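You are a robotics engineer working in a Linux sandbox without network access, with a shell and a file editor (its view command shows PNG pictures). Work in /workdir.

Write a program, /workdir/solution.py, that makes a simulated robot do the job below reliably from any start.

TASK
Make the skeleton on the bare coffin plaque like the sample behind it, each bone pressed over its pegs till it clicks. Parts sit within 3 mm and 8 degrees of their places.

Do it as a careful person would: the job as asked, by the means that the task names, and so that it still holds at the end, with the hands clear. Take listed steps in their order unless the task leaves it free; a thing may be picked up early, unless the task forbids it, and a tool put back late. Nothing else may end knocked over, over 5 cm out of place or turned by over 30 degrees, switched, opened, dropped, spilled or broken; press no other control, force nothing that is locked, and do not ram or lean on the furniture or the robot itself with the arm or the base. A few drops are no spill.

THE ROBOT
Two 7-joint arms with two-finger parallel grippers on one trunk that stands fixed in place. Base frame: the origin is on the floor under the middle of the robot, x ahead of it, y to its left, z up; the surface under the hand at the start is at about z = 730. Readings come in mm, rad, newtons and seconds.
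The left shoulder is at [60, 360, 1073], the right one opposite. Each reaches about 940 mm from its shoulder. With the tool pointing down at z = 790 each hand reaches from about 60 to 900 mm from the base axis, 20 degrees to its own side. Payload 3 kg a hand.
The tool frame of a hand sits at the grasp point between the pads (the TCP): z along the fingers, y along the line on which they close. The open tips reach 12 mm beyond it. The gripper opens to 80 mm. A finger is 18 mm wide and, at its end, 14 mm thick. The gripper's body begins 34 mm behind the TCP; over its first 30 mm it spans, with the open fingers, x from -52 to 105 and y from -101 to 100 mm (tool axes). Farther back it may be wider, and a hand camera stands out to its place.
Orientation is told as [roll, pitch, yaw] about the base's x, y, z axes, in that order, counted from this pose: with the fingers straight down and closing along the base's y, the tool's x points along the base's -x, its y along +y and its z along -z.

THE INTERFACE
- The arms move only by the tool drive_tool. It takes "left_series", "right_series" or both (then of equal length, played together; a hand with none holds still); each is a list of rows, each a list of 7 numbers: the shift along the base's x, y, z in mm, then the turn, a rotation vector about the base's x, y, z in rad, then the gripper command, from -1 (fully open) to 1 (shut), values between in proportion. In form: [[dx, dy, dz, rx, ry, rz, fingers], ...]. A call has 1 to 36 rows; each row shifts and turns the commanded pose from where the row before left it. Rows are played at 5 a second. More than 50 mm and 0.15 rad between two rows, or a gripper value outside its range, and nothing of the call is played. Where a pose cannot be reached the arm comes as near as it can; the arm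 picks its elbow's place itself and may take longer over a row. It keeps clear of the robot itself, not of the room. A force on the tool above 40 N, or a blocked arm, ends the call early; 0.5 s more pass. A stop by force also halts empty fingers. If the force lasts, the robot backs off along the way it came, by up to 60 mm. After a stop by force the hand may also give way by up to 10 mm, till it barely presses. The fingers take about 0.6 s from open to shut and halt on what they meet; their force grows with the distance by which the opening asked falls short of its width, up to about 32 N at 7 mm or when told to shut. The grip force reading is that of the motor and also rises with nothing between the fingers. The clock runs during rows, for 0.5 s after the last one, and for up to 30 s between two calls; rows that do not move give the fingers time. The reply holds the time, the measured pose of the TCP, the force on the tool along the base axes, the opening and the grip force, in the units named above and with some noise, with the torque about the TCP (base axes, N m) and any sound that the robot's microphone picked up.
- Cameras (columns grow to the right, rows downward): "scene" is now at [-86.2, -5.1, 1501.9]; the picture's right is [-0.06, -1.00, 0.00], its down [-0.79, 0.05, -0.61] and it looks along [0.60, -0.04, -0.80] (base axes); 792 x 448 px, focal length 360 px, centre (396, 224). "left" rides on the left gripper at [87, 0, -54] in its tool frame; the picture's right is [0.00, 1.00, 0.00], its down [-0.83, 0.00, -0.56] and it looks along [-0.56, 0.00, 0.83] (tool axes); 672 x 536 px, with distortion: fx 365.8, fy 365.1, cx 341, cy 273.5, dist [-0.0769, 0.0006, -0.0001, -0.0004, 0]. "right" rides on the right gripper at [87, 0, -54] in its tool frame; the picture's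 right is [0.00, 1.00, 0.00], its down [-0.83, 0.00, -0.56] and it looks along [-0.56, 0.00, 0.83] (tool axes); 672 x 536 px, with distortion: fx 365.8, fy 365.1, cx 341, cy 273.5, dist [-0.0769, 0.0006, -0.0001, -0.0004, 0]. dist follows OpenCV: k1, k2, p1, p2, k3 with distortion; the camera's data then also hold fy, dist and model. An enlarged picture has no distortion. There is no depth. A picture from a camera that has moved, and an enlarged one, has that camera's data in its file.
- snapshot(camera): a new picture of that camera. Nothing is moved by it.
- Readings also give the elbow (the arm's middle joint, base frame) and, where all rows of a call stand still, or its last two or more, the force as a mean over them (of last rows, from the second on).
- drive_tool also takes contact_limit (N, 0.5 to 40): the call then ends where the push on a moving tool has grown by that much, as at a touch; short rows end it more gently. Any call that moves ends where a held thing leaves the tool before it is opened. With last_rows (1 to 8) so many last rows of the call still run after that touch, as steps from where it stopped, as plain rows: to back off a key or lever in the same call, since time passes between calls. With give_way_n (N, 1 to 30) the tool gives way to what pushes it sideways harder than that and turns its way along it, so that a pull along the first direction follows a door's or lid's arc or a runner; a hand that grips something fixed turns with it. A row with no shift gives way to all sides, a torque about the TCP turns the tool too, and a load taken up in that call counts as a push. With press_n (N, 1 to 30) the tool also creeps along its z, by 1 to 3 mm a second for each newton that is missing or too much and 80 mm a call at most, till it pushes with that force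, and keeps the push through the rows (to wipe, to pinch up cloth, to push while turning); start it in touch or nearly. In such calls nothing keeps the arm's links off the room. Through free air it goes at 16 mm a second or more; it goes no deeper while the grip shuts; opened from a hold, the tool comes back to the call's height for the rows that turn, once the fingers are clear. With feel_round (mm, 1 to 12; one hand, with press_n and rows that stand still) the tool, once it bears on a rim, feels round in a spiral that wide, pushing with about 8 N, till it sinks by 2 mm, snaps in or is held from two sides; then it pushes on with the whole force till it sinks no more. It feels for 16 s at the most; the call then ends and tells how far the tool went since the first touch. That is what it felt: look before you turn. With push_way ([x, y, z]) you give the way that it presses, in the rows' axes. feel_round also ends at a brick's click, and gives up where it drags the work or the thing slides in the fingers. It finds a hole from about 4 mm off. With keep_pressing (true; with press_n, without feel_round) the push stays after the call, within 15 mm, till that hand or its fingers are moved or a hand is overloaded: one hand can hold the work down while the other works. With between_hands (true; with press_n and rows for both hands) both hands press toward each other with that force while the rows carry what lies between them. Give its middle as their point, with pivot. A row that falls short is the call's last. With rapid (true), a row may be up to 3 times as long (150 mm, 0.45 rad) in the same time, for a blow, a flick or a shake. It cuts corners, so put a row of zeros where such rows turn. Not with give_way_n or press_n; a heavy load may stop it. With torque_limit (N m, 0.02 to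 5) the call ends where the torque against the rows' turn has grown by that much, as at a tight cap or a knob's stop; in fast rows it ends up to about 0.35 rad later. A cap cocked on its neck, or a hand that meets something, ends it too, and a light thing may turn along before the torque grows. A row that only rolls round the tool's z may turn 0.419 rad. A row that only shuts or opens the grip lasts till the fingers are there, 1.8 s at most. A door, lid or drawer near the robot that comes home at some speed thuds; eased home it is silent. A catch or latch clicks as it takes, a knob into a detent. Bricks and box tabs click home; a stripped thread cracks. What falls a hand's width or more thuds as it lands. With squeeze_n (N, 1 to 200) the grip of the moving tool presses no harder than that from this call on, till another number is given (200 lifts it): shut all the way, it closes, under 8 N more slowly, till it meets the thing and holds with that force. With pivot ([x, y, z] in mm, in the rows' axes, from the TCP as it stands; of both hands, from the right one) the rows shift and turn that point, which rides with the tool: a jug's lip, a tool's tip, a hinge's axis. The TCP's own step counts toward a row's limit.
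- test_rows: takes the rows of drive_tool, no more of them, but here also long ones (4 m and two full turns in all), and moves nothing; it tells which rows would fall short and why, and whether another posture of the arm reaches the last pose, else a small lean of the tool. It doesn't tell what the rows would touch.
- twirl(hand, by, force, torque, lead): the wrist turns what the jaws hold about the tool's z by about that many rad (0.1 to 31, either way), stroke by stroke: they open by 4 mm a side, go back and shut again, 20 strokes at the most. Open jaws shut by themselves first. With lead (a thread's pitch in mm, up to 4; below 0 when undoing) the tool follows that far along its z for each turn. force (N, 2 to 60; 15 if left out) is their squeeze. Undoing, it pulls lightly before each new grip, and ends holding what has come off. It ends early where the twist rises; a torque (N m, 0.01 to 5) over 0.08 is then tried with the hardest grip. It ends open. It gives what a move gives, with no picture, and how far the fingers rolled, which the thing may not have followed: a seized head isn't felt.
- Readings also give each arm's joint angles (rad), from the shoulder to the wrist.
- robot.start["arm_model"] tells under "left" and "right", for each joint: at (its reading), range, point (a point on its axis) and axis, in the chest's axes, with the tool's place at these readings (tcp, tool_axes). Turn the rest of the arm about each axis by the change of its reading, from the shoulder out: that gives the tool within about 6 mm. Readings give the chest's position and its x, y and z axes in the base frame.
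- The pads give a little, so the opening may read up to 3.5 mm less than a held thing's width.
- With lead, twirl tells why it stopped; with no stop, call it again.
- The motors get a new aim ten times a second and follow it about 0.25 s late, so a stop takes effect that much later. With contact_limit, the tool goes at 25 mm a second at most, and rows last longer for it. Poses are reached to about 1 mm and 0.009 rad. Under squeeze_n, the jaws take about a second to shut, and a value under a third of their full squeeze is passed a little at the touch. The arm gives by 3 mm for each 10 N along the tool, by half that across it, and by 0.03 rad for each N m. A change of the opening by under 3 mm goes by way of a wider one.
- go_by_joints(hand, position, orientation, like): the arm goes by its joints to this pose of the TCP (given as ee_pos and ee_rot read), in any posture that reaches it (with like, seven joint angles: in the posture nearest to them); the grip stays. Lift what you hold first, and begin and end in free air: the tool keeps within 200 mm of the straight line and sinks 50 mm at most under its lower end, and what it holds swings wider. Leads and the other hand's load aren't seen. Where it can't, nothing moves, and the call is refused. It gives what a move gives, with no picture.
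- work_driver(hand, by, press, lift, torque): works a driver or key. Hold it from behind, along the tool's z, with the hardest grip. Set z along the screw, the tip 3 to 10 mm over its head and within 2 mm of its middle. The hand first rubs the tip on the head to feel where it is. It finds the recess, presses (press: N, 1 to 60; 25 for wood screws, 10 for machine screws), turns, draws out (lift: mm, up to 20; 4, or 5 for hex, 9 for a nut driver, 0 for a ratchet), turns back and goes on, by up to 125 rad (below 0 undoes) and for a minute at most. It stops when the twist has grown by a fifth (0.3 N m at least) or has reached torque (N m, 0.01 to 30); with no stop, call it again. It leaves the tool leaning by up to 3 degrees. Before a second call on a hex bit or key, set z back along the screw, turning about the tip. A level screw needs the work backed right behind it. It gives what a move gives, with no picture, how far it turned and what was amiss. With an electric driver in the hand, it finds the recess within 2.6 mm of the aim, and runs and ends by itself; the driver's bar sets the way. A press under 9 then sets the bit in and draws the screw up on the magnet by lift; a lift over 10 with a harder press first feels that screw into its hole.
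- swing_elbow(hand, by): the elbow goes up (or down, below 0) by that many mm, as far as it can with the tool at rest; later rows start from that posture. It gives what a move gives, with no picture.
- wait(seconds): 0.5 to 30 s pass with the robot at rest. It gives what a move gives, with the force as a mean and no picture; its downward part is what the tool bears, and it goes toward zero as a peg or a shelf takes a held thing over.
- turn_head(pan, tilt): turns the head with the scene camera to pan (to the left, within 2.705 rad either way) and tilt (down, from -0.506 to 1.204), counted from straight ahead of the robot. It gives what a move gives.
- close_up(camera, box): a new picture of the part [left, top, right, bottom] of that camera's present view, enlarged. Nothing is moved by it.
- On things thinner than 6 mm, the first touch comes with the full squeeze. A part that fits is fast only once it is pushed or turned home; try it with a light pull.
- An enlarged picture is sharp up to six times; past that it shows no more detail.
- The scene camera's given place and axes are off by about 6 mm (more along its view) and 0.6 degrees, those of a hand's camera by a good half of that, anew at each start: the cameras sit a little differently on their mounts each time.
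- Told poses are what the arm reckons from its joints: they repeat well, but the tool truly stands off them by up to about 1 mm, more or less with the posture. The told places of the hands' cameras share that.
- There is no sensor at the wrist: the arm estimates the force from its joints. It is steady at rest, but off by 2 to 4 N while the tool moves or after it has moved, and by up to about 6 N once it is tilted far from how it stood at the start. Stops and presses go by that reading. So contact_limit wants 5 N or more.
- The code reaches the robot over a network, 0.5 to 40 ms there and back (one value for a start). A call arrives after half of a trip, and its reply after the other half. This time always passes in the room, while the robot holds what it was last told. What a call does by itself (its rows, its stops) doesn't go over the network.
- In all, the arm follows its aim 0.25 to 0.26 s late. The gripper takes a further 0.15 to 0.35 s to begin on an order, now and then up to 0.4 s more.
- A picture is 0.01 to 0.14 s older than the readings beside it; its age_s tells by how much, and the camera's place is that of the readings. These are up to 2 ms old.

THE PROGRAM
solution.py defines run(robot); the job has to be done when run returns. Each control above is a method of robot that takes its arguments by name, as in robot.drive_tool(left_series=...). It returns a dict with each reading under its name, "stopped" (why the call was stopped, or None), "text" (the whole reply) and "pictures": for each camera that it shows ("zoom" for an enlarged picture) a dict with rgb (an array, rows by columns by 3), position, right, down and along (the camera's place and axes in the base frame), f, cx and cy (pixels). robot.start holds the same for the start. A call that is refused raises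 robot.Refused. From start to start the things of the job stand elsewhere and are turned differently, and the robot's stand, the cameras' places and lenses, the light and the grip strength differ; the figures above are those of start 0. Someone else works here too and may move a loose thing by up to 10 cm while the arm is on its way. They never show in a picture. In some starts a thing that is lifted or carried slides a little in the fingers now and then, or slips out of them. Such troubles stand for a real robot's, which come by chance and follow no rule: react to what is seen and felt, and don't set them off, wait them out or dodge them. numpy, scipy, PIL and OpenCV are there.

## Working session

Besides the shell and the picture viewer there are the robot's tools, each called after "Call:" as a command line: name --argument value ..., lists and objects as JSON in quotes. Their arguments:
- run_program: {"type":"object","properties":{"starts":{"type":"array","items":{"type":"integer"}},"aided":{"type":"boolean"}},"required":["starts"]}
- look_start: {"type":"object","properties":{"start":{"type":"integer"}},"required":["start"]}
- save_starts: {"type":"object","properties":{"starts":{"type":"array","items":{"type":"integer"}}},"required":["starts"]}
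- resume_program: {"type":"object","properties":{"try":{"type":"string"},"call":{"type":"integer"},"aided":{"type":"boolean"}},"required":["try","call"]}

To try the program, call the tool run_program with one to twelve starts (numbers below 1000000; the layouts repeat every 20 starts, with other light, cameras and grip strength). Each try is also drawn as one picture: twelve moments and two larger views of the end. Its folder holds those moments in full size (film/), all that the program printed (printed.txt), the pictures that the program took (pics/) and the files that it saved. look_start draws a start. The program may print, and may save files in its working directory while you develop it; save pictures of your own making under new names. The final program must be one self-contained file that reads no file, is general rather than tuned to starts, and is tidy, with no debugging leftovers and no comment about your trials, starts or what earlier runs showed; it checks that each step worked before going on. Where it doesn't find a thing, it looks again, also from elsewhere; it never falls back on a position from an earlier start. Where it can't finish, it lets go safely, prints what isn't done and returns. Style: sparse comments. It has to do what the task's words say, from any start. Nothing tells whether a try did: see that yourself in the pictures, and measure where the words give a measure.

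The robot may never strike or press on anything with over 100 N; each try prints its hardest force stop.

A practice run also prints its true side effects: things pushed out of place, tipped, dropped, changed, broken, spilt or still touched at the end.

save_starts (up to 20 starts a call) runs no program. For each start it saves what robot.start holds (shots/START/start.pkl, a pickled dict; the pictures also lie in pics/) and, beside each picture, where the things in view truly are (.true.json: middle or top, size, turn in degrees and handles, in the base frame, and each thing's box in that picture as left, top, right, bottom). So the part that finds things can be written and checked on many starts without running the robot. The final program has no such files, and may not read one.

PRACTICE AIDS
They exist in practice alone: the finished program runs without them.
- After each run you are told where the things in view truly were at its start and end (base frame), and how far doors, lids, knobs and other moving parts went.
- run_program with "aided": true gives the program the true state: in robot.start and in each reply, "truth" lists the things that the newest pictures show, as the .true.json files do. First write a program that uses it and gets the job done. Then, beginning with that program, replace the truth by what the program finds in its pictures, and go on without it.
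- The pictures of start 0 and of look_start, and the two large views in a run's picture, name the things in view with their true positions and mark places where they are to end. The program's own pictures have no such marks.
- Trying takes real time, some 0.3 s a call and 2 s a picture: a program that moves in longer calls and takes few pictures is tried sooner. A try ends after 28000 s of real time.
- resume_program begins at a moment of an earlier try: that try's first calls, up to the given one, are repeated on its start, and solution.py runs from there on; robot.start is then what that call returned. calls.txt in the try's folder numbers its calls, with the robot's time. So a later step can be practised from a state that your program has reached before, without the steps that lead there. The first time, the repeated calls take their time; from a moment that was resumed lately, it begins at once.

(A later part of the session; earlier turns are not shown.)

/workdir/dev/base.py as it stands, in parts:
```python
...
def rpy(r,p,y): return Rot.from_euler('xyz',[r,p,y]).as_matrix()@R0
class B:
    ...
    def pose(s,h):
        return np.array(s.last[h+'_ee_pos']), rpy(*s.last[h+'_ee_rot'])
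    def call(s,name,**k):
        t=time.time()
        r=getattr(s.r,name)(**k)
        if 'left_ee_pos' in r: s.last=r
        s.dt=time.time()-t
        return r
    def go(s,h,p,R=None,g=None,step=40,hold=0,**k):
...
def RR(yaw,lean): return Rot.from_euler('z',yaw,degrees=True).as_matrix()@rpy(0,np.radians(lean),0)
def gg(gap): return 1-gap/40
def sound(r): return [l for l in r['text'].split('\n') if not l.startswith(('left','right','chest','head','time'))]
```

Call:
run_program --starts '[0]'

```text
start 0: the program ran to its end; ended at 109 s after 103 calls; force stops 0; side effects: none; picture: runs/004_start0/film.png
truly, at the start (base frame, mm): coffin plaque middle [525.0, -65.0, 747.0], turned -90.0 degrees; skull middle [347.0, -212.0, 744.0], turned -159.0 degrees; rib cage middle [625.0, 246.0, 744.0], turned -131.0 degrees; hip bone middle [555.0, -400.0, 744.0], turned -80.0 degrees; upper arm bone middle [466.0, 83.0, 744.0], turned 122.0 degrees; upper arm bone middle [635.0, -230.0, 744.0], turned -120.0 degrees; forearm bone middle [561.0, 102.0, 744.0], turned -100.0 degrees; forearm bone middle [512.0, -324.0, 744.0], turned 170.0 degrees; thigh bone middle [525.0, 265.0, 744.0], turned -82.0 degrees; thigh bone middle [450.0, -225.0, 744.0], turned -102.0 degrees; shin bone middle [533.0, 163.0, 744.0], turned 0.0 degrees; shin bone middle [531.0, -214.0, 744.0], turned 11.0 degrees; foot bone middle [437.0, 178.0, 744.0], turned -60.0 degrees; foot bone middle [432.0, -314.0, 744.0], turned -105.0 degrees; skeleton kit board middle [620.0, -65.0, 734.0], turned -90.0 degrees; skeleton sample middle [815.0, -65.0, 884.0], turned -90.0 degrees
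truly, at the end (base frame, mm): coffin plaque middle [526.0, -64.0, 747.0], turned -90.0 degrees; skull middle [347.0, -212.0, 744.0], turned -159.0 degrees; rib cage middle [625.0, 246.0, 744.0], turned -131.0 degrees; hip bone middle [555.0, -400.0, 744.0], turned -80.0 degrees; upper arm bone middle [599.0, -8.0, 753.0], turned 90.0 degrees; upper arm bone middle [635.0, -230.0, 744.0], turned -120.0 degrees; forearm bone middle [561.0, 102.0, 744.0], turned -100.0 degrees; forearm bone middle [512.0, -324.0, 744.0], turned 170.0 degrees; thigh bone middle [504.0, -45.0, 753.0], turned -90.0 degrees; thigh bone middle [450.0, -225.0, 744.0], turned -102.0 degrees; shin bone middle [443.0, -45.0, 753.0], turned 90.0 degrees; shin bone middle [531.0, -214.0, 744.0], turned 11.0 degrees; foot bone middle [437.0, 178.0, 744.0], turned -60.0 degrees; foot bone middle [432.0, -314.0, 744.0], turned -105.0 degrees; skeleton kit board middle [620.0, -65.0, 734.0], turned -90.0 degrees; skeleton sample middle [815.0, -65.0, 884.0], turned -90.0 degrees
1 -1.5 ]
0 [ 0.88 -0.1   9.81] [2.3, 0.8, 1.6] [0.16, 0.24, 0.17] None []
1 [ 0.88 -0.1   8.81] [2.0, 1.0, 1.1] [0.15, 0.19, 0.22] None []
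2 [0.78 0.1  7.81] [1.1, 0.7, 1.3] [0.18, 0.09, 0.19] None []
3 [ 0.98 -0.2   6.91] [1.6, 0.8, 1.3] [0.12, 0.13, 0.2] None []
4 [0.98 0.   6.01] [1.3, 1.3, 1.1] [0.15, 0.1, 0.17] None []
5 [0.88 0.   5.01] [1.9, 1.2, 1.9] [0.21, 0.12, 0.22] None []
6 [ 0.88 -0.1   3.91] [1.9, 1.3, 1.8] [0.2, 0.11, 0.22] None []
7 [0.98 0.   2.81] [2.0, 1.1, 2.1] [0.21, 0.11, 0.16] None []
8 [ 0.98 -0.2   1.71] [2.3, 1.2, 2.3] [0.21, 0.15, 0.1] None []
9 [ 0.98 -0.2   0.71] [2.5, 1.2, 1.9] [0.23, 0.2, 0.15] None []
10 [ 0.98 -0.3   0.41] [1.5, 1.5, 4.0] [0.22, 0.16, 0.16] None []
11 [ 0.88  0.   -0.29] [1.3, 1.2, 3.0] [0.21, 0.02, 0.07] None ['heard: snap']
12 [ 0.88  0.   -0.29] [0.7, 1.8, 5.3] [0.22, 0.05, 0.06] None []
13 [ 0.88 -0.1  -0.39] [-0.2, 2.4, 7.6] [0.24, 0.08, 0.06] None []
14 [ 0.98 -0.1  -0.39] [-1.2, 3.1, 10.4] [0.26, 0.07, 0.04] None []
15 [ 0.98 -0.2  -0.39] [-2.5, 3.9, 12.7] [0.28, 0.06, 0.04] None []
   err [-0.09  0.37 -0.42] [1.53 1.2  2.98]
   err [0.81 0.37 0.68] [1.53 1.2  2.98]
   err [-0.09 -0.33 -0.52] [1.53 1.2  2.98]
grip t 81.7 dt 2.2 [467.0, 84.4, 755.4] [-0.007, 0.26, 0.552] F [0.1, 0.1, 2.2] gap 10.7 32.2 stop None []
   err [0.64 0.1  0.58] [ 4.83  1.19 -6.3 ]
   err [ 0.44 -0.4  -0.02] [-3.86  2.2   3.04]
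   err [-0.46  0.7  -0.42] [4.82 2.21 3.7 ]
0 [-0.66  0.4   9.48] [-0.5, -0.3, 0.6] [0.28, 0.06, 0.11] None []
1 [-0.26  0.7   8.38] [0.0, 0.4, 0.6] [0.23, 0.05, 0.13] None []
2 [-0.46  0.6   7.48] [0.3, 1.0, 0.8] [0.2, 0.04, 0.1] None []
3 [-0.36  0.3   6.98] [0.4, 0.0, 2.2] [0.19, 0.06, 0.12] None []
4 [-0.36  0.    6.58] [0.4, -0.7, 2.5] [0.2, 0.06, 0.12] None []
5 [-0.36 -0.1   4.98] [0.0, 0.7, 0.7] [0.12, 0.04, 0.14] None []
6 [-0.26 -0.1   3.88] [-0.7, 1.0, 1.2] [0.15, -0.06, 0.15] None []
7 [-0.56  0.    2.88] [0.0, 1.2, 0.4] [0.1, 0.01, 0.08] None []
8 [-0.56  0.3   2.08] [0.1, -0.3, 1.2] [0.0, 0.04, 0.07] None []
9 [-0.36  0.3   0.88] [-0.4, 0.5, 1.3] [0.02, -0.06, 0.09] None []
10 [-0.26  0.2   0.48] [0.0, 0.8, 2.7] [0.04, -0.01, 0.12] None []
11 [-0.46  0.5  -0.32] [-0.9, 1.2, 1.6] [-0.06, -0.03, 0.08] None ['heard: snap']
12 [-0.36  0.5  -0.42] [-2.0, 2.1, 5.0] [-0.07, 0.0, 0.09] None []
13 [-0.36  0.4  -0.42] [-2.8, 2.5, 7.1] [-0.02, 0.02, 0.07] None []
14 [-0.26  0.4  -0.42] [-3.6, 3.0, 9.5] [0.01, 0.02, 0.07] None []
15 [-0.06  0.3  -0.42] [-4.4, 3.8, 12.2] [-0.02, 0.04, 0.09] None []
```

```bash
cd /workdir; head -28 runs/004_start0/printed.txt; cat > /tmp/c.py <<'E'
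import pickle,cv2,numpy as np
L=pickle.load(open('/workdir/runs/004_start0/log.pkl','rb'))
ims=[cv2.resize(l['pic']['rgb'][...,::-1],(420,335),interpolation=cv2.INTER_AREA) for l in L if l['tag']!='pre']
cv2.imwrite('/tmp/v/a.png',np.vstack([np.hstack(ims[i*4:i*4+4]) for i in range(3)]))
E
python3 /tmp/c.py
```

```text
   err [-0.5  0.2 -0.5] [-4.    4.   -0.21]
   err [ 0.5  0.  -0.5] [-4.    4.   -0.21]
   err [-0.8 -0.1  0.4] [ 5.   -5.   -0.22]
grip t 10.4 dt 2.0 [534.0, 163.5, 753.6] [-0.003, -0.003, -1.571] F [-0.9, 0.0, 1.4] gap 12.2 31.6 stop None []
   err [ 0.4  0.5 -0.3] [-2. -1.  5.]
   err [ 0.3  0.5 -0.3] [-2. -0.  5.]
   err [-0.2 -0.2 -0.7] [ 4.   -0.01 -4.  ]
0 [-0.7 -0.5 10.5] [0.6, 0.2, -0.9] [0.02, 0.12, 0.03] None []
1 [-0.8 -0.6  9. ] [0.6, 0.0, -1.4] [0.07, 0.15, 0.01] None []
2 [-0.8 -0.5  8.1] [0.3, 0.1, -0.4] [0.06, 0.12, 0.0] None []
3 [-0.9 -0.5  7.1] [0.6, 0.7, 0.3] [-0.01, 0.09, 0.02] None []
4 [-0.9 -0.8  5.9] [0.1, 0.0, 0.2] [0.03, -0.02, 0.01] None []
5 [-0.8 -0.8  4.8] [0.6, 0.8, 0.2] [-0.04, 0.03, 0.0] None []
6 [-0.9 -0.9  4. ] [1.1, 0.6, 0.4] [-0.03, 0.13, -0.02] None []
7 [-0.7 -0.6  3. ] [0.9, 0.6, -0.2] [-0.04, 0.07, -0.05] None []
8 [-0.8 -0.6  1.8] [0.9, 0.4, -0.6] [-0.03, 0.07, -0.03] None []
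9 [-0.8 -0.6  0.8] [0.6, 0.8, -0.8] [-0.04, 0.06, -0.02] None []
10 [-0.7 -0.8 -0.4] [1.7, 0.2, -1.6] [-0.06, 0.03, 0.0] None ['heard: snap']
11 [-0.7 -0.8 -0.4] [1.0, 0.6, -0.9] [-0.03, 0.02, 0.01] None []
12 [-0.7 -0.8 -0.4] [0.6, 1.1, 1.9] [0.01, 0.05, 0.0] None []
13 [-0.7 -0.8 -0.5] [-0.2, 1.7, 4.1] [0.05, 0.05, -0.01] None []
14 [-0.6 -0.9 -0.5] [-0.7, 2.5, 6.6] [0.08, 0.1, -0.01] None []
15 [-0.6 -0.9 -0.5] [-1.5, 3.2, 8.9] [0.08, 0.06, -0.03] None []
   err [-0.48 -0.37 -0.29] [1.66 0.64 2.37]
   err [-0.18  0.63  0.71] [1.66 0.64 2.37]
   err [ 0.52 -0.37 -0.29] [-8.17  2.33 -6.11]
grip t 46.8 dt 2.0 [529.2, 266.3, 755.8] [-0.002, 0.517, 0.141] F [-0.1, -2.2, 2.2] gap 11.1 31.4 stop None []
   err [-0.22  0.4  -0.39] [ 6.08 -6.59 -1.48]
```

View /tmp/v/a.png

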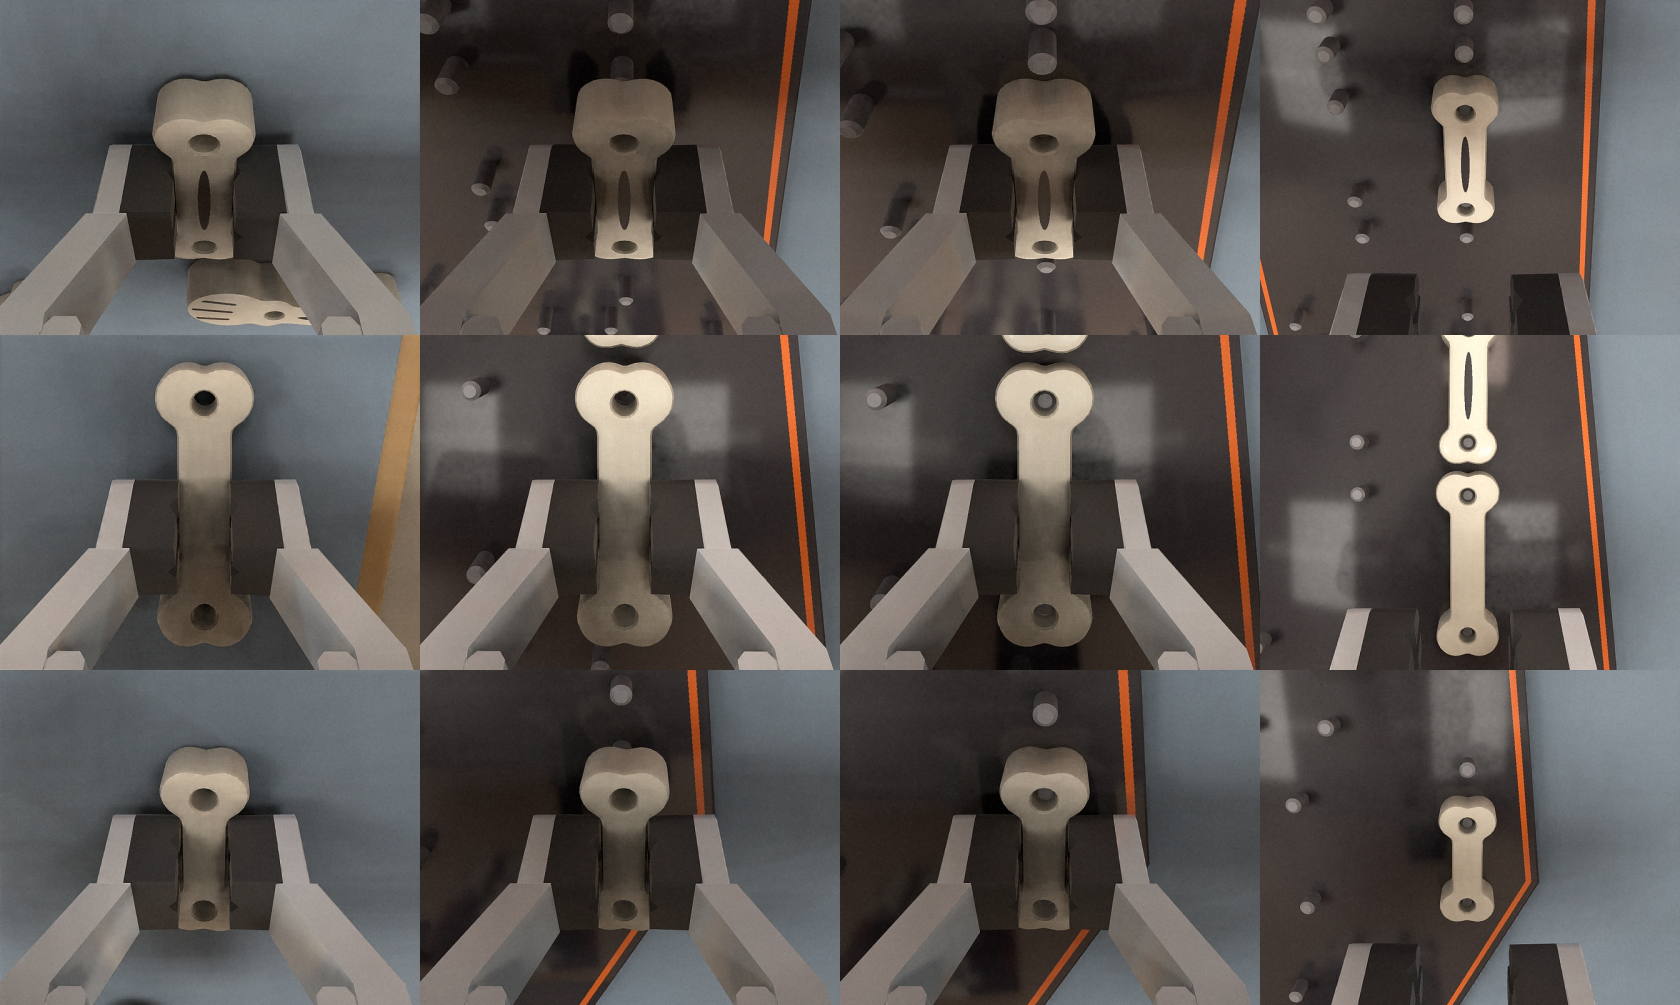

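```bash
cd /workdir; cat > dev/e4.py <<'E'
def run(robot):
    b=B(robot); h='left'
    cmd=[*b.pose(h)]
    def mv(p,R=None,g=None,hold=1,step=40,**k):
        R=cmd[1] if R is None else R
        if g is not None: b.g[h]=g
        d=np.array(p,float)-cmd[0]; w=Rot.from_matrix(R@cmd[1].T).as_rotvec()
        n=int(max(1,np.ceil(np.linalg.norm(d)/step),np.ceil(np.linalg.norm(w)/0.13)))
        rows=[[float(v) for v in list(d/n)+list(w/n)+[b.g[h]]]]*n+[[0]*6+[b.g[h]]]*hold
        r=b.call('drive_tool',left_series=rows,**k); cmd[:]=[np.array(p,float),R]
        return r
    b.go('right',[400,-480,980])
    c,yaw,lean,place=((525,265.5),8,30,(525-22.5,-64.4+19))
    th=np.radians(lean); dz=12*np.cos(th)+9*np.sin(th)+2
    sh=lambda y: 6*np.array([np.cos(np.radians(y)),np.sin(np.radians(y))])
    R=RR(yaw,lean); p=np.r_[c+sh(yaw),739+dz]
    mv(p+[0,0,60],R,g=gg(36)); mv(p); print(b.pose(h)[0]-p); mv(p,g=1,hold=5); mv(p+[0,0,40])
    p=np.r_[place+sh(0),747+dz]
    for off in [(0,0,0),(1,0,0),(-1,0,0),(0,1,0),(0,-1,0),(1.5,0,0),(-1.5,0,0),(0,1.5,0),(0,-1.5,0),(0,0,2),(0,0,-3),(2,0,0),(-2,0,0),(0,2,0),(0,-2,0),(2.7,0,0),(0,-2.7,0)]:
        R=RR(off[2],lean); q=p+[off[0],off[1],0]
        mv(q+[0,0,25],R); mv(q+[0,0,10]); a=b.pose(h)[0]-p; f0=np.array(b.last['left_force'])
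        r=mv(q+[0,0,3],step=1.5,hold=3)
        pl=[t for t in r['truth'] if 'coffin' in t['name']] if r.get('truth') else None
        print(off,a,b.pose(h)[0]-p,r['left_force']-f0,r['stopped'],sound(r),pl and pl[0]['centre'])
        mv(q+[0,0,25])
    R=RR(0,lean); q=p+[3,1,0]; mv(q+[0,0,10],R)
    r=b.call('drive_tool',left_series=[[0,0,0,0,0,0,1]]*3,press_n=12,push_way=[0,0,-1],feel_round=4); print(b.pose(h)[0]-p,r['time'],r['left_force'],r['stopped'],sound(r))
    r=b.call('drive_tool',left_series=[[0,0,0,0,0,0,1]]*5,press_n=15,push_way=[0,0,-1]); print(b.pose(h)[0]-p,r['time'],r['left_force'],r['stopped'],sound(r))
    r=b.call('drive_tool',left_series=[[0,0,0,0,0,0,.5]]*4); print(b.pose(h)[0]-p,r['time'],r['left_force'],r['stopped'],sound(r))
    r=b.call('drive_tool',left_series=[[0,0,30,0,0,0,.5]]*2); print(b.pose(h)[0]-p,r['time'],r['left_force'],r['stopped'],sound(r))
    r=b.call('test_rows',left_series=[[100,0,0,0,0,0,.5]]*4); print(r)
    r=b.call('test_rows',left_series=[[10,0,0,0,0,0,.5]]*2); print(r)
E
cat dev/base.py dev/e4.py > solution.py
```

```text
(no output)
```

Call:
run_program --starts '[0]' --aided true

```text
start 0: the program ran to its end; ended at 108 s after 80 calls; force stops 0; side effects: none; picture: runs/005_start0/film.png
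truly, at the start (base frame, mm): coffin plaque middle [525.0, -65.0, 747.0], turned -90.0 degrees; skull middle [347.0, -212.0, 744.0], turned -159.0 degrees; rib cage middle [625.0, 246.0, 744.0], turned -131.0 degrees; hip bone middle [555.0, -400.0, 744.0], turned -80.0 degrees; upper arm bone middle [466.0, 83.0, 744.0], turned 122.0 degrees; upper arm bone middle [635.0, -230.0, 744.0], turned -120.0 degrees; forearm bone middle [561.0, 102.0, 744.0], turned -100.0 degrees; forearm bone middle [512.0, -324.0, 744.0], turned 170.0 degrees; thigh bone middle [525.0, 265.0, 744.0], turned -82.0 degrees; thigh bone middle [450.0, -225.0, 744.0], turned -102.0 degrees; shin bone middle [533.0, 163.0, 744.0], turned 0.0 degrees; shin bone middle [531.0, -214.0, 744.0], turned 11.0 degrees; foot bone middle [437.0, 178.0, 744.0], turned -60.0 degrees; foot bone middle [432.0, -314.0, 744.0], turned -105.0 degrees; skeleton kit board middle [620.0, -65.0, 734.0], turned -90.0 degrees; skeleton sample middle [815.0, -65.0, 884.0], turned -90.0 degrees
truly, at the end (base frame, mm): coffin plaque middle [522.0, -63.0, 747.0], turned -90.0 degrees; skull middle [347.0, -212.0, 744.0], turned -159.0 degrees; rib cage middle [625.0, 246.0, 744.0], turned -131.0 degrees; hip bone middle [555.0, -400.0, 744.0], turned -80.0 degrees; upper arm bone middle [466.0, 83.0, 744.0], turned 122.0 degrees; upper arm bone middle [635.0, -230.0, 744.0], turned -120.0 degrees; forearm bone middle [561.0, 102.0, 744.0], turned -100.0 degrees; forearm bone middle [512.0, -325.0, 744.0], turned 170.0 degrees; thigh bone middle [500.0, -44.0, 753.0], turned -90.0 degrees; thigh bone middle [450.0, -225.0, 744.0], turned -102.0 degrees; shin bone middle [533.0, 163.0, 744.0], turned 0.0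 degrees; shin bone middle [531.0, -214.0, 744.0], turned 11.0 degrees; foot bone middle [437.0, 178.0, 744.0], turned -60.0 degrees; foot bone middle [432.0, -314.0, 744.0], turned -105.0 degrees; skeleton kit board middle [620.0, -65.0, 734.0], turned -90.0 degrees; skeleton sample middle [815.0, -65.0, 884.0], turned -90.0 degrees
, -65.0, 884.0], 'size': [180.0, 195.0, 291.0], 'yaw': -90.0, 'tilt': 0, 'foot_top_z': [739.0, 1030.0]}], 'pictures': {}}
{'stopped': None, 'text': 'every row is in reach', 'every row is in reach': '', 'truth': [{'name': 'coffin plaque', 'centre': [522.0, -63.0, 747.0], 'size': [164.0, 324.0, 16.0], 'yaw': -90.0, 'tilt': 0, 'foot_top_z': [739.0, 755.0]}, {'name': 'skull', 'centre': [347.0, -212.0, 744.0], 'size': [42.0, 47.0, 11.0], 'yaw': -159.0, 'tilt': 0, 'foot_top_z': [739.0, 750.0]}, {'name': 'rib cage', 'centre': [625.0, 246.0, 744.0], 'size': [56.0, 54.0, 11.0], 'yaw': -131.0, 'tilt': 0, 'foot_top_z': [739.0, 750.0]}, {'name': 'hip bone', 'centre': [555.0, -400.0, 744.0], 'size': [52.0, 28.0, 11.0], 'yaw': -80.0, 'tilt': 0, 'foot_top_z': [739.0, 750.0]}, {'name': 'upper arm bone', 'centre': [466.0, 83.0, 744.0], 'size': [19.0, 43.0, 11.0], 'yaw': 122.0, 'tilt': 0, 'foot_top_z': [739.0, 750.0]}, {'name': 'upper arm bone', 'centre': [635.0, -230.0, 744.0], 'size': [19.0, 43.0, 11.0], 'yaw': -120.0, 'tilt': 0, 'foot_top_z': [739.0, 750.0]}, {'name': 'forearm bone', 'centre': [561.0, 102.0, 744.0], 'size': [22.0, 65.0, 11.0], 'yaw': -100.0, 'tilt': 0, 'foot_top_z': [739.0, 750.0]}, {'name': 'forearm bone', 'centre': [512.0, -325.0, 744.0], 'size': [22.0, 65.0, 11.0], 'yaw': 170.0, 'tilt': 0, 'foot_top_z': [739.0, 750.0]}, {'name': 'thigh bone', 'centre': [500.0, -44.0, 753.0], 'size': [22.0, 64.0, 11.0], 'yaw': -90.0, 'tilt': 0, 'foot_top_z':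 [747.0, 758.0]}, {'name': 'thigh bone', 'centre': [450.0, -225.0, 744.0], 'size': [22.0, 64.0, 11.0], 'yaw': -102.0, 'tilt': 0, 'foot_top_z': [739.0, 750.0]}, {'name': 'shin bone', 'centre': [533.0, 163.0, 744.0], 'size': [20.0, 52.0, 11.0], 'yaw': 0.0, 'tilt': 0, 'foot_top_z': [739.0, 750.0]}, {'name': 'shin bone', 'centre': [531.0, -214.0, 744.0], 'size': [20.0, 52.0, 11.0], 'yaw': 11.0, 'tilt': 0, 'foot_top_z': [739.0, 750.0]}, {'name': 'foot bone', 'centre': [437.0, 178.0, 744.0], 'size': [24.0, 31.0, 11.0], 'yaw': -60.0, 'tilt': 0, 'foot_top_z': [739.0, 750.0]}, {'name': 'foot bone', 'centre': [432.0, -314.0, 744.0], 'size': [24.0, 31.0, 11.0], 'yaw': -105.0, 'tilt': 0, 'foot_top_z': [739.0, 750.0]}, {'name': 'skeleton kit board', 'centre': [620.0, -65.0, 734.0], 'size': [760.0, 580.0, 9.0], 'yaw': -90.0, 'tilt': 0, 'foot_top_z': [730.0, 739.0]}, {'name': 'skeleton sample', 'centre': [815.0, -65.0, 884.0], 'size': [180.0, 195.0, 291.0], 'yaw': -90.0, 'tilt': 0, 'foot_top_z': [739.0, 1030.0]}], 'pictures': {}}
```

```bash
cd /workdir; head -8 runs/005_start0/printed.txt | cut -c1-200
```

```text
[ 0.36 -0.34  0.21]
(0, 0, 0) [ 0.2  -0.9  10.21] [ 0.8  -0.6   2.81] [-1.  -0.7  0.2] None [] [525.0, -65.0, 747.0]
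(1, 0, 0) [ 1.8  -0.6   9.61] [ 1.2  -0.7   3.01] [-0.3  0.  -1.8] None [] [525.0, -65.0, 747.0]
(-1, 0, 0) [-0.1  -0.6   9.71] [-0.6  -0.8   3.31] [1.6 0.4 0.4] None [] [524.0, -65.0, 747.0]
(0, 1, 0) [0.5  0.7  9.81] [ 1.1  -0.1   8.11] [-0.4  1.  10.5] None [] [523.0, -65.0, 747.0]
(0, -1, 0) [ 0.8  -1.6   9.51] [ 1.3  -2.1   8.11] [-0.2  1.3 12.3] None [] [523.0, -65.0, 747.0]
(1.5, 0, 0) [ 1.9  -1.    9.21] [ 2.6  -1.5   8.01] [ 0.2  0.5 10.9] None [] [523.0, -65.0, 747.0]
(-1.5, 0, 0) [-0.9  -0.7  10.31] [-0.9  -0.9   2.81] [1.1 0.  2. ] None [] [523.0, -65.0, 747.0]
```

```bash
cd /workdir; sed -n 9,23p runs/005_start0/printed.txt | cut -c1-420
```

```text
(0, 1.5, 0) [ 0.7   1.1  10.11] [1.3  0.6  8.01] [-0.2  1.  10.8] None [] [523.0, -65.0, 747.0]
(0, -1.5, 0) [ 0.5  -2.1   9.61] [ 1.4  -2.6   8.01] [-0.3  0.5 10.4] None [] [523.0, -65.0, 747.0]
(0, 0, 2) [ 0.6  -0.9  10.01] [ 1.2  -1.2   8.21] [-0.9  0.8 10.9] None [] [523.0, -65.0, 747.0]
(0, 0, -3) [ 0.4  -0.8  10.41] [ 1.1  -1.4   8.01] [-1.7  0.1 10.4] None [] [523.0, -65.0, 747.0]
(2, 0, 0) [ 2.9  -1.   10.01] [ 3.1  -1.4   8.01] [ 0.5  2.  10.7] None [] [523.0, -65.0, 747.0]
(-2, 0, 0) [-1.9  -0.3  10.61] [-1.2  -0.4   3.21] [-1.4  0.3  0.7] None [] [523.0, -65.0, 747.0]
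(0, 2, 0) [ 0.3   1.7  10.11] [1.3  0.8  8.11] [-0.9  1.9 11.8] None [] [522.0, -65.0, 747.0]
(0, -2, 0) [ 0.4  -2.5  10.51] [ 1.1  -3.2   8.11] [-1.5  1.6 11.8] None [] [522.0, -65.0, 747.0]
(2.7, 0, 0) [ 3.   -0.5   9.61] [ 4.2  -1.2   8.01] [-0.5  1.  10.4] None [] [522.0, -65.0, 747.0]
(0, -2.7, 0) [ 0.5  -2.8  10.01] [ 1.5  -3.5   8.21] [-1.   2.7 12.1] None [] [523.0, -65.0, 747.0]
[-1.5   1.3   0.21] 103.5 [0.8, -0.8, 2.0] stopped in row 3 (left hand): it sank and bears again, or is held from two sides; the commanded pose is now the measured one ['the left tool went since the first touch: [-5.4, 0.6, -7.7]', 'heard: snap', 'stopped in row 3 (left hand): it sank and bears again, or is held from two sides; the commanded pose is now the measured one']
[-1.4   1.2   0.21] 105.0 [-3.8, 3.1, 14.7] None []
[-1.4   1.3   0.21] 107.1 [0.1, 0.2, 1.5] None []
[-1.9   1.4  53.91] 108.0 [0.1, -1.4, 0.8] None []
{'stopped': None, 'text': 'left hand would fall short: row 2, 3, 4 (row 2: the arm is stretched; short by 62.0 mm and 0.0 rad; no clear posture reaches the last pose from here)', 'left hand would fall short': 'row 2, 3, 4 (row 2: the arm is stretched; short by 62.0 mm and 0.0 rad; no clear posture reaches the last pose from here)', 'truth': [{'name': 'coffin plaque', 'centre': [522.0, -63.0, 747.0], 'size': [164.0, 3
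```

```bash
cd /workdir; cat > /tmp/k.py <<'E'
import pickle,numpy as np,sys,cv2,json
sys.path.insert(0,'dev')
from base import *
L=[l for l in pickle.load(open('runs/003_start0/log.pkl','rb')) if l['tag']=='plqz' or l['tag'].startswith('bone')]
def unit(v): return v/np.linalg.norm(v)
def ik(s,p,R):
    S=np.array([60,360*s,1073.]); a=R[:,2]; Q=p-207*a-S
    x6=unit(Q-(Q@a)*a)
    for i in range(8):
        W=Q-88*x6; d=np.linalg.norm(W); h=unit(W*[1,1,0])
        b=np.arccos(np.clip((d*d+392.8**2-326.6**2)/(2*d*392.8),-1,1))
        el=np.arctan2(W[2],W@h)-b-0.2116
        f=np.cos(el)*h+[0,0,np.sin(el)]
        x6=unit(f-(f@a)*a)
    j6=np.arccos(f@a); side=np.cross([0,0,1],h)
    j5=np.arcsin(np.clip(np.cross(x6,a)@np.cross(f,side)/1,-1,1))
    j7=s*np.arctan2(-(x6@R[:,1]),-(x6@R[:,0]))
    return d,j5,j6,(j7+3.93)%(2*np.pi)-3.93
for l in L[::2]:
    s=1 if l['h']=='left' else -1
    print(l['h'],np.round(l['pos']),np.round(l['rot'][1:],2),np.array(l['q']),np.array(ik(s,np.array(l['pos']),rpy(*l['rot']))))
# sample view in all starts
ims=[]
for i in range(20):
    st=pickle.load(open(f'shots/{i}/start.pkl','rb')); pl=[t for t in json.load(open(f'shots/{i}/pics/000_scene.true.json'))['things'] if 'coffin' in t['name']]
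    if not pl: pl=[t for t in json.load(open(f'shots/{i}/pics/000_left.true.json'))['things'] if 'coffin' in t['name']]
    c=np.array(pl[0]['centre']); p=st['pictures']['scene']
    U,V=np.meshgrid(np.arange(340,-10,-1.),np.arange(90,-90,-1.),indexing='ij'); t=np.radians(25)
    X=np.stack([c[0]+210+U*np.sin(t),c[1]+V,752+U*np.cos(t)],-1)-p['position']
    z=X@p['along']; ims.append(cv2.remap(p['rgb'][...,::-1],(X@p['right']/z*p['f']+p['cx']).astype('f4'),(X@p['down']/z*p['f']+p['cy']).astype('f4'),cv2.INTER_CUBIC))
cv2.imwrite('/tmp/v/a.png',cv2.resize(np.vstack([np.hstack(ims[:10]),np.hstack(ims[10:])]),None,fx=.8,fy=.8))
E
python3 /tmp/k.py
```

```text
left [561. -65. 962.] [0.59 0.  ] [0.45 0.8  0.23 1.15 0.19 1.68 0.63] [678.43  -0.33   1.7    0.56]
left [500. -65. 926.] [0.35 0.7 ] [0.53 0.4  0.18 1.92 0.34 0.92 1.17] [541.5   -0.42   0.94   1.12]
left [490. -13. 917.] [ 0.   -1.04] [ 0.35  0.29  0.37  2.14 -0.16  0.74 -0.22] [484.14   0.01   0.73  -0.32]
left [474. -65. 855.] [ 0.52 -0.  ] [0.43 0.67 0.32 1.7  0.15 1.2  0.64] [589.94  -0.34   1.24   0.52]
left [516. -67. 869.] [ 0.18 -0.  ] [ 0.48  0.57  0.27  1.81 -0.04  0.92  0.74] [565.43  -0.15   0.92   0.63]
left [452. -68. 944.] [ 0.52 -3.06] [ 0.38  0.23  0.52  2.23 -1.    0.64 -1.39] [456.64   0.88   0.56  -1.46]
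left [527. -66. 964.] [ 0.52 -0.  ] [0.45 0.64 0.26 1.43 0.17 1.5  0.64] [639.88  -0.31   1.53   0.56]
left [508.  82. 857.] [0.6 0. ] [0.26 0.56 0.23 1.86 0.15 1.28 0.41] [555.08  -0.27   1.3    0.33]
left [566. 266. 856.] [ 0.59 -0.  ] [0.06 0.54 0.1  1.85 0.04 1.33 0.14] [554.86  -0.09   1.34   0.1 ]
left [478. 178. 856.] [0.59 0.  ] [0.16 0.39 0.19 2.12 0.13 1.2  0.27] [490.74  -0.2    1.21   0.22]
right [501. -65. 928.] [ 0.35 -0.7 ] [0.27 0.22 0.24 2.18 0.36 0.9  0.96] [474.61   0.42   0.92   0.92]
right [480. -51. 926.] [0.43 1.57] [ 0.35  0.3   0.41  2.07 -0.46  1.16 -0.55] [500.4   -0.35   1.12  -0.63]
right [460. -66. 916.] [ 0. -0.] [ 0.29  0.1   0.34  2.4  -0.05  0.65  0.67] [411.48   0.01   0.64   0.63]
right [634. -66. 854.] [0.52 0.01] [0.24 0.88 0.25 1.29 0.03 1.47 0.43] [660.8    0.2    1.48   0.34]
right [473. -55. 945.] [0.44 2.27] [ 0.29  0.12  0.46  2.3  -0.66  0.87 -1.06] [440.09  -0.6    0.85  -1.1 ]
right [500. -36. 924.] [0.52 1.57] [ 0.35  0.42  0.45  1.92 -0.56  1.3  -0.5 ] [537.13  -0.4    1.23  -0.6 ]
right [ 389. -212.  857.] [ 0.6 -0. ] [0.11 0.18 0.23 2.46 0.17 1.09 0.22] [396.44   0.21   1.09   0.19]
right [ 676. -230.  856.] [0.59 0.  ] [0.1  0.9  0.11 1.22 0.02 1.61 0.19] [669.96   0.1    1.61   0.15]
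right [ 491. -225.  856.] [0.59 0.  ] [0.09 0.39 0.16 2.12 0.09 1.21 0.2 ] [489.68   0.15   1.22   0.16]
right [ 473. -314.  856.] [ 0.6 -0. ] [0.01 0.31 0.09 2.23 0.03 1.19 0.08] [459.49   0.05   1.2    0.06]
```

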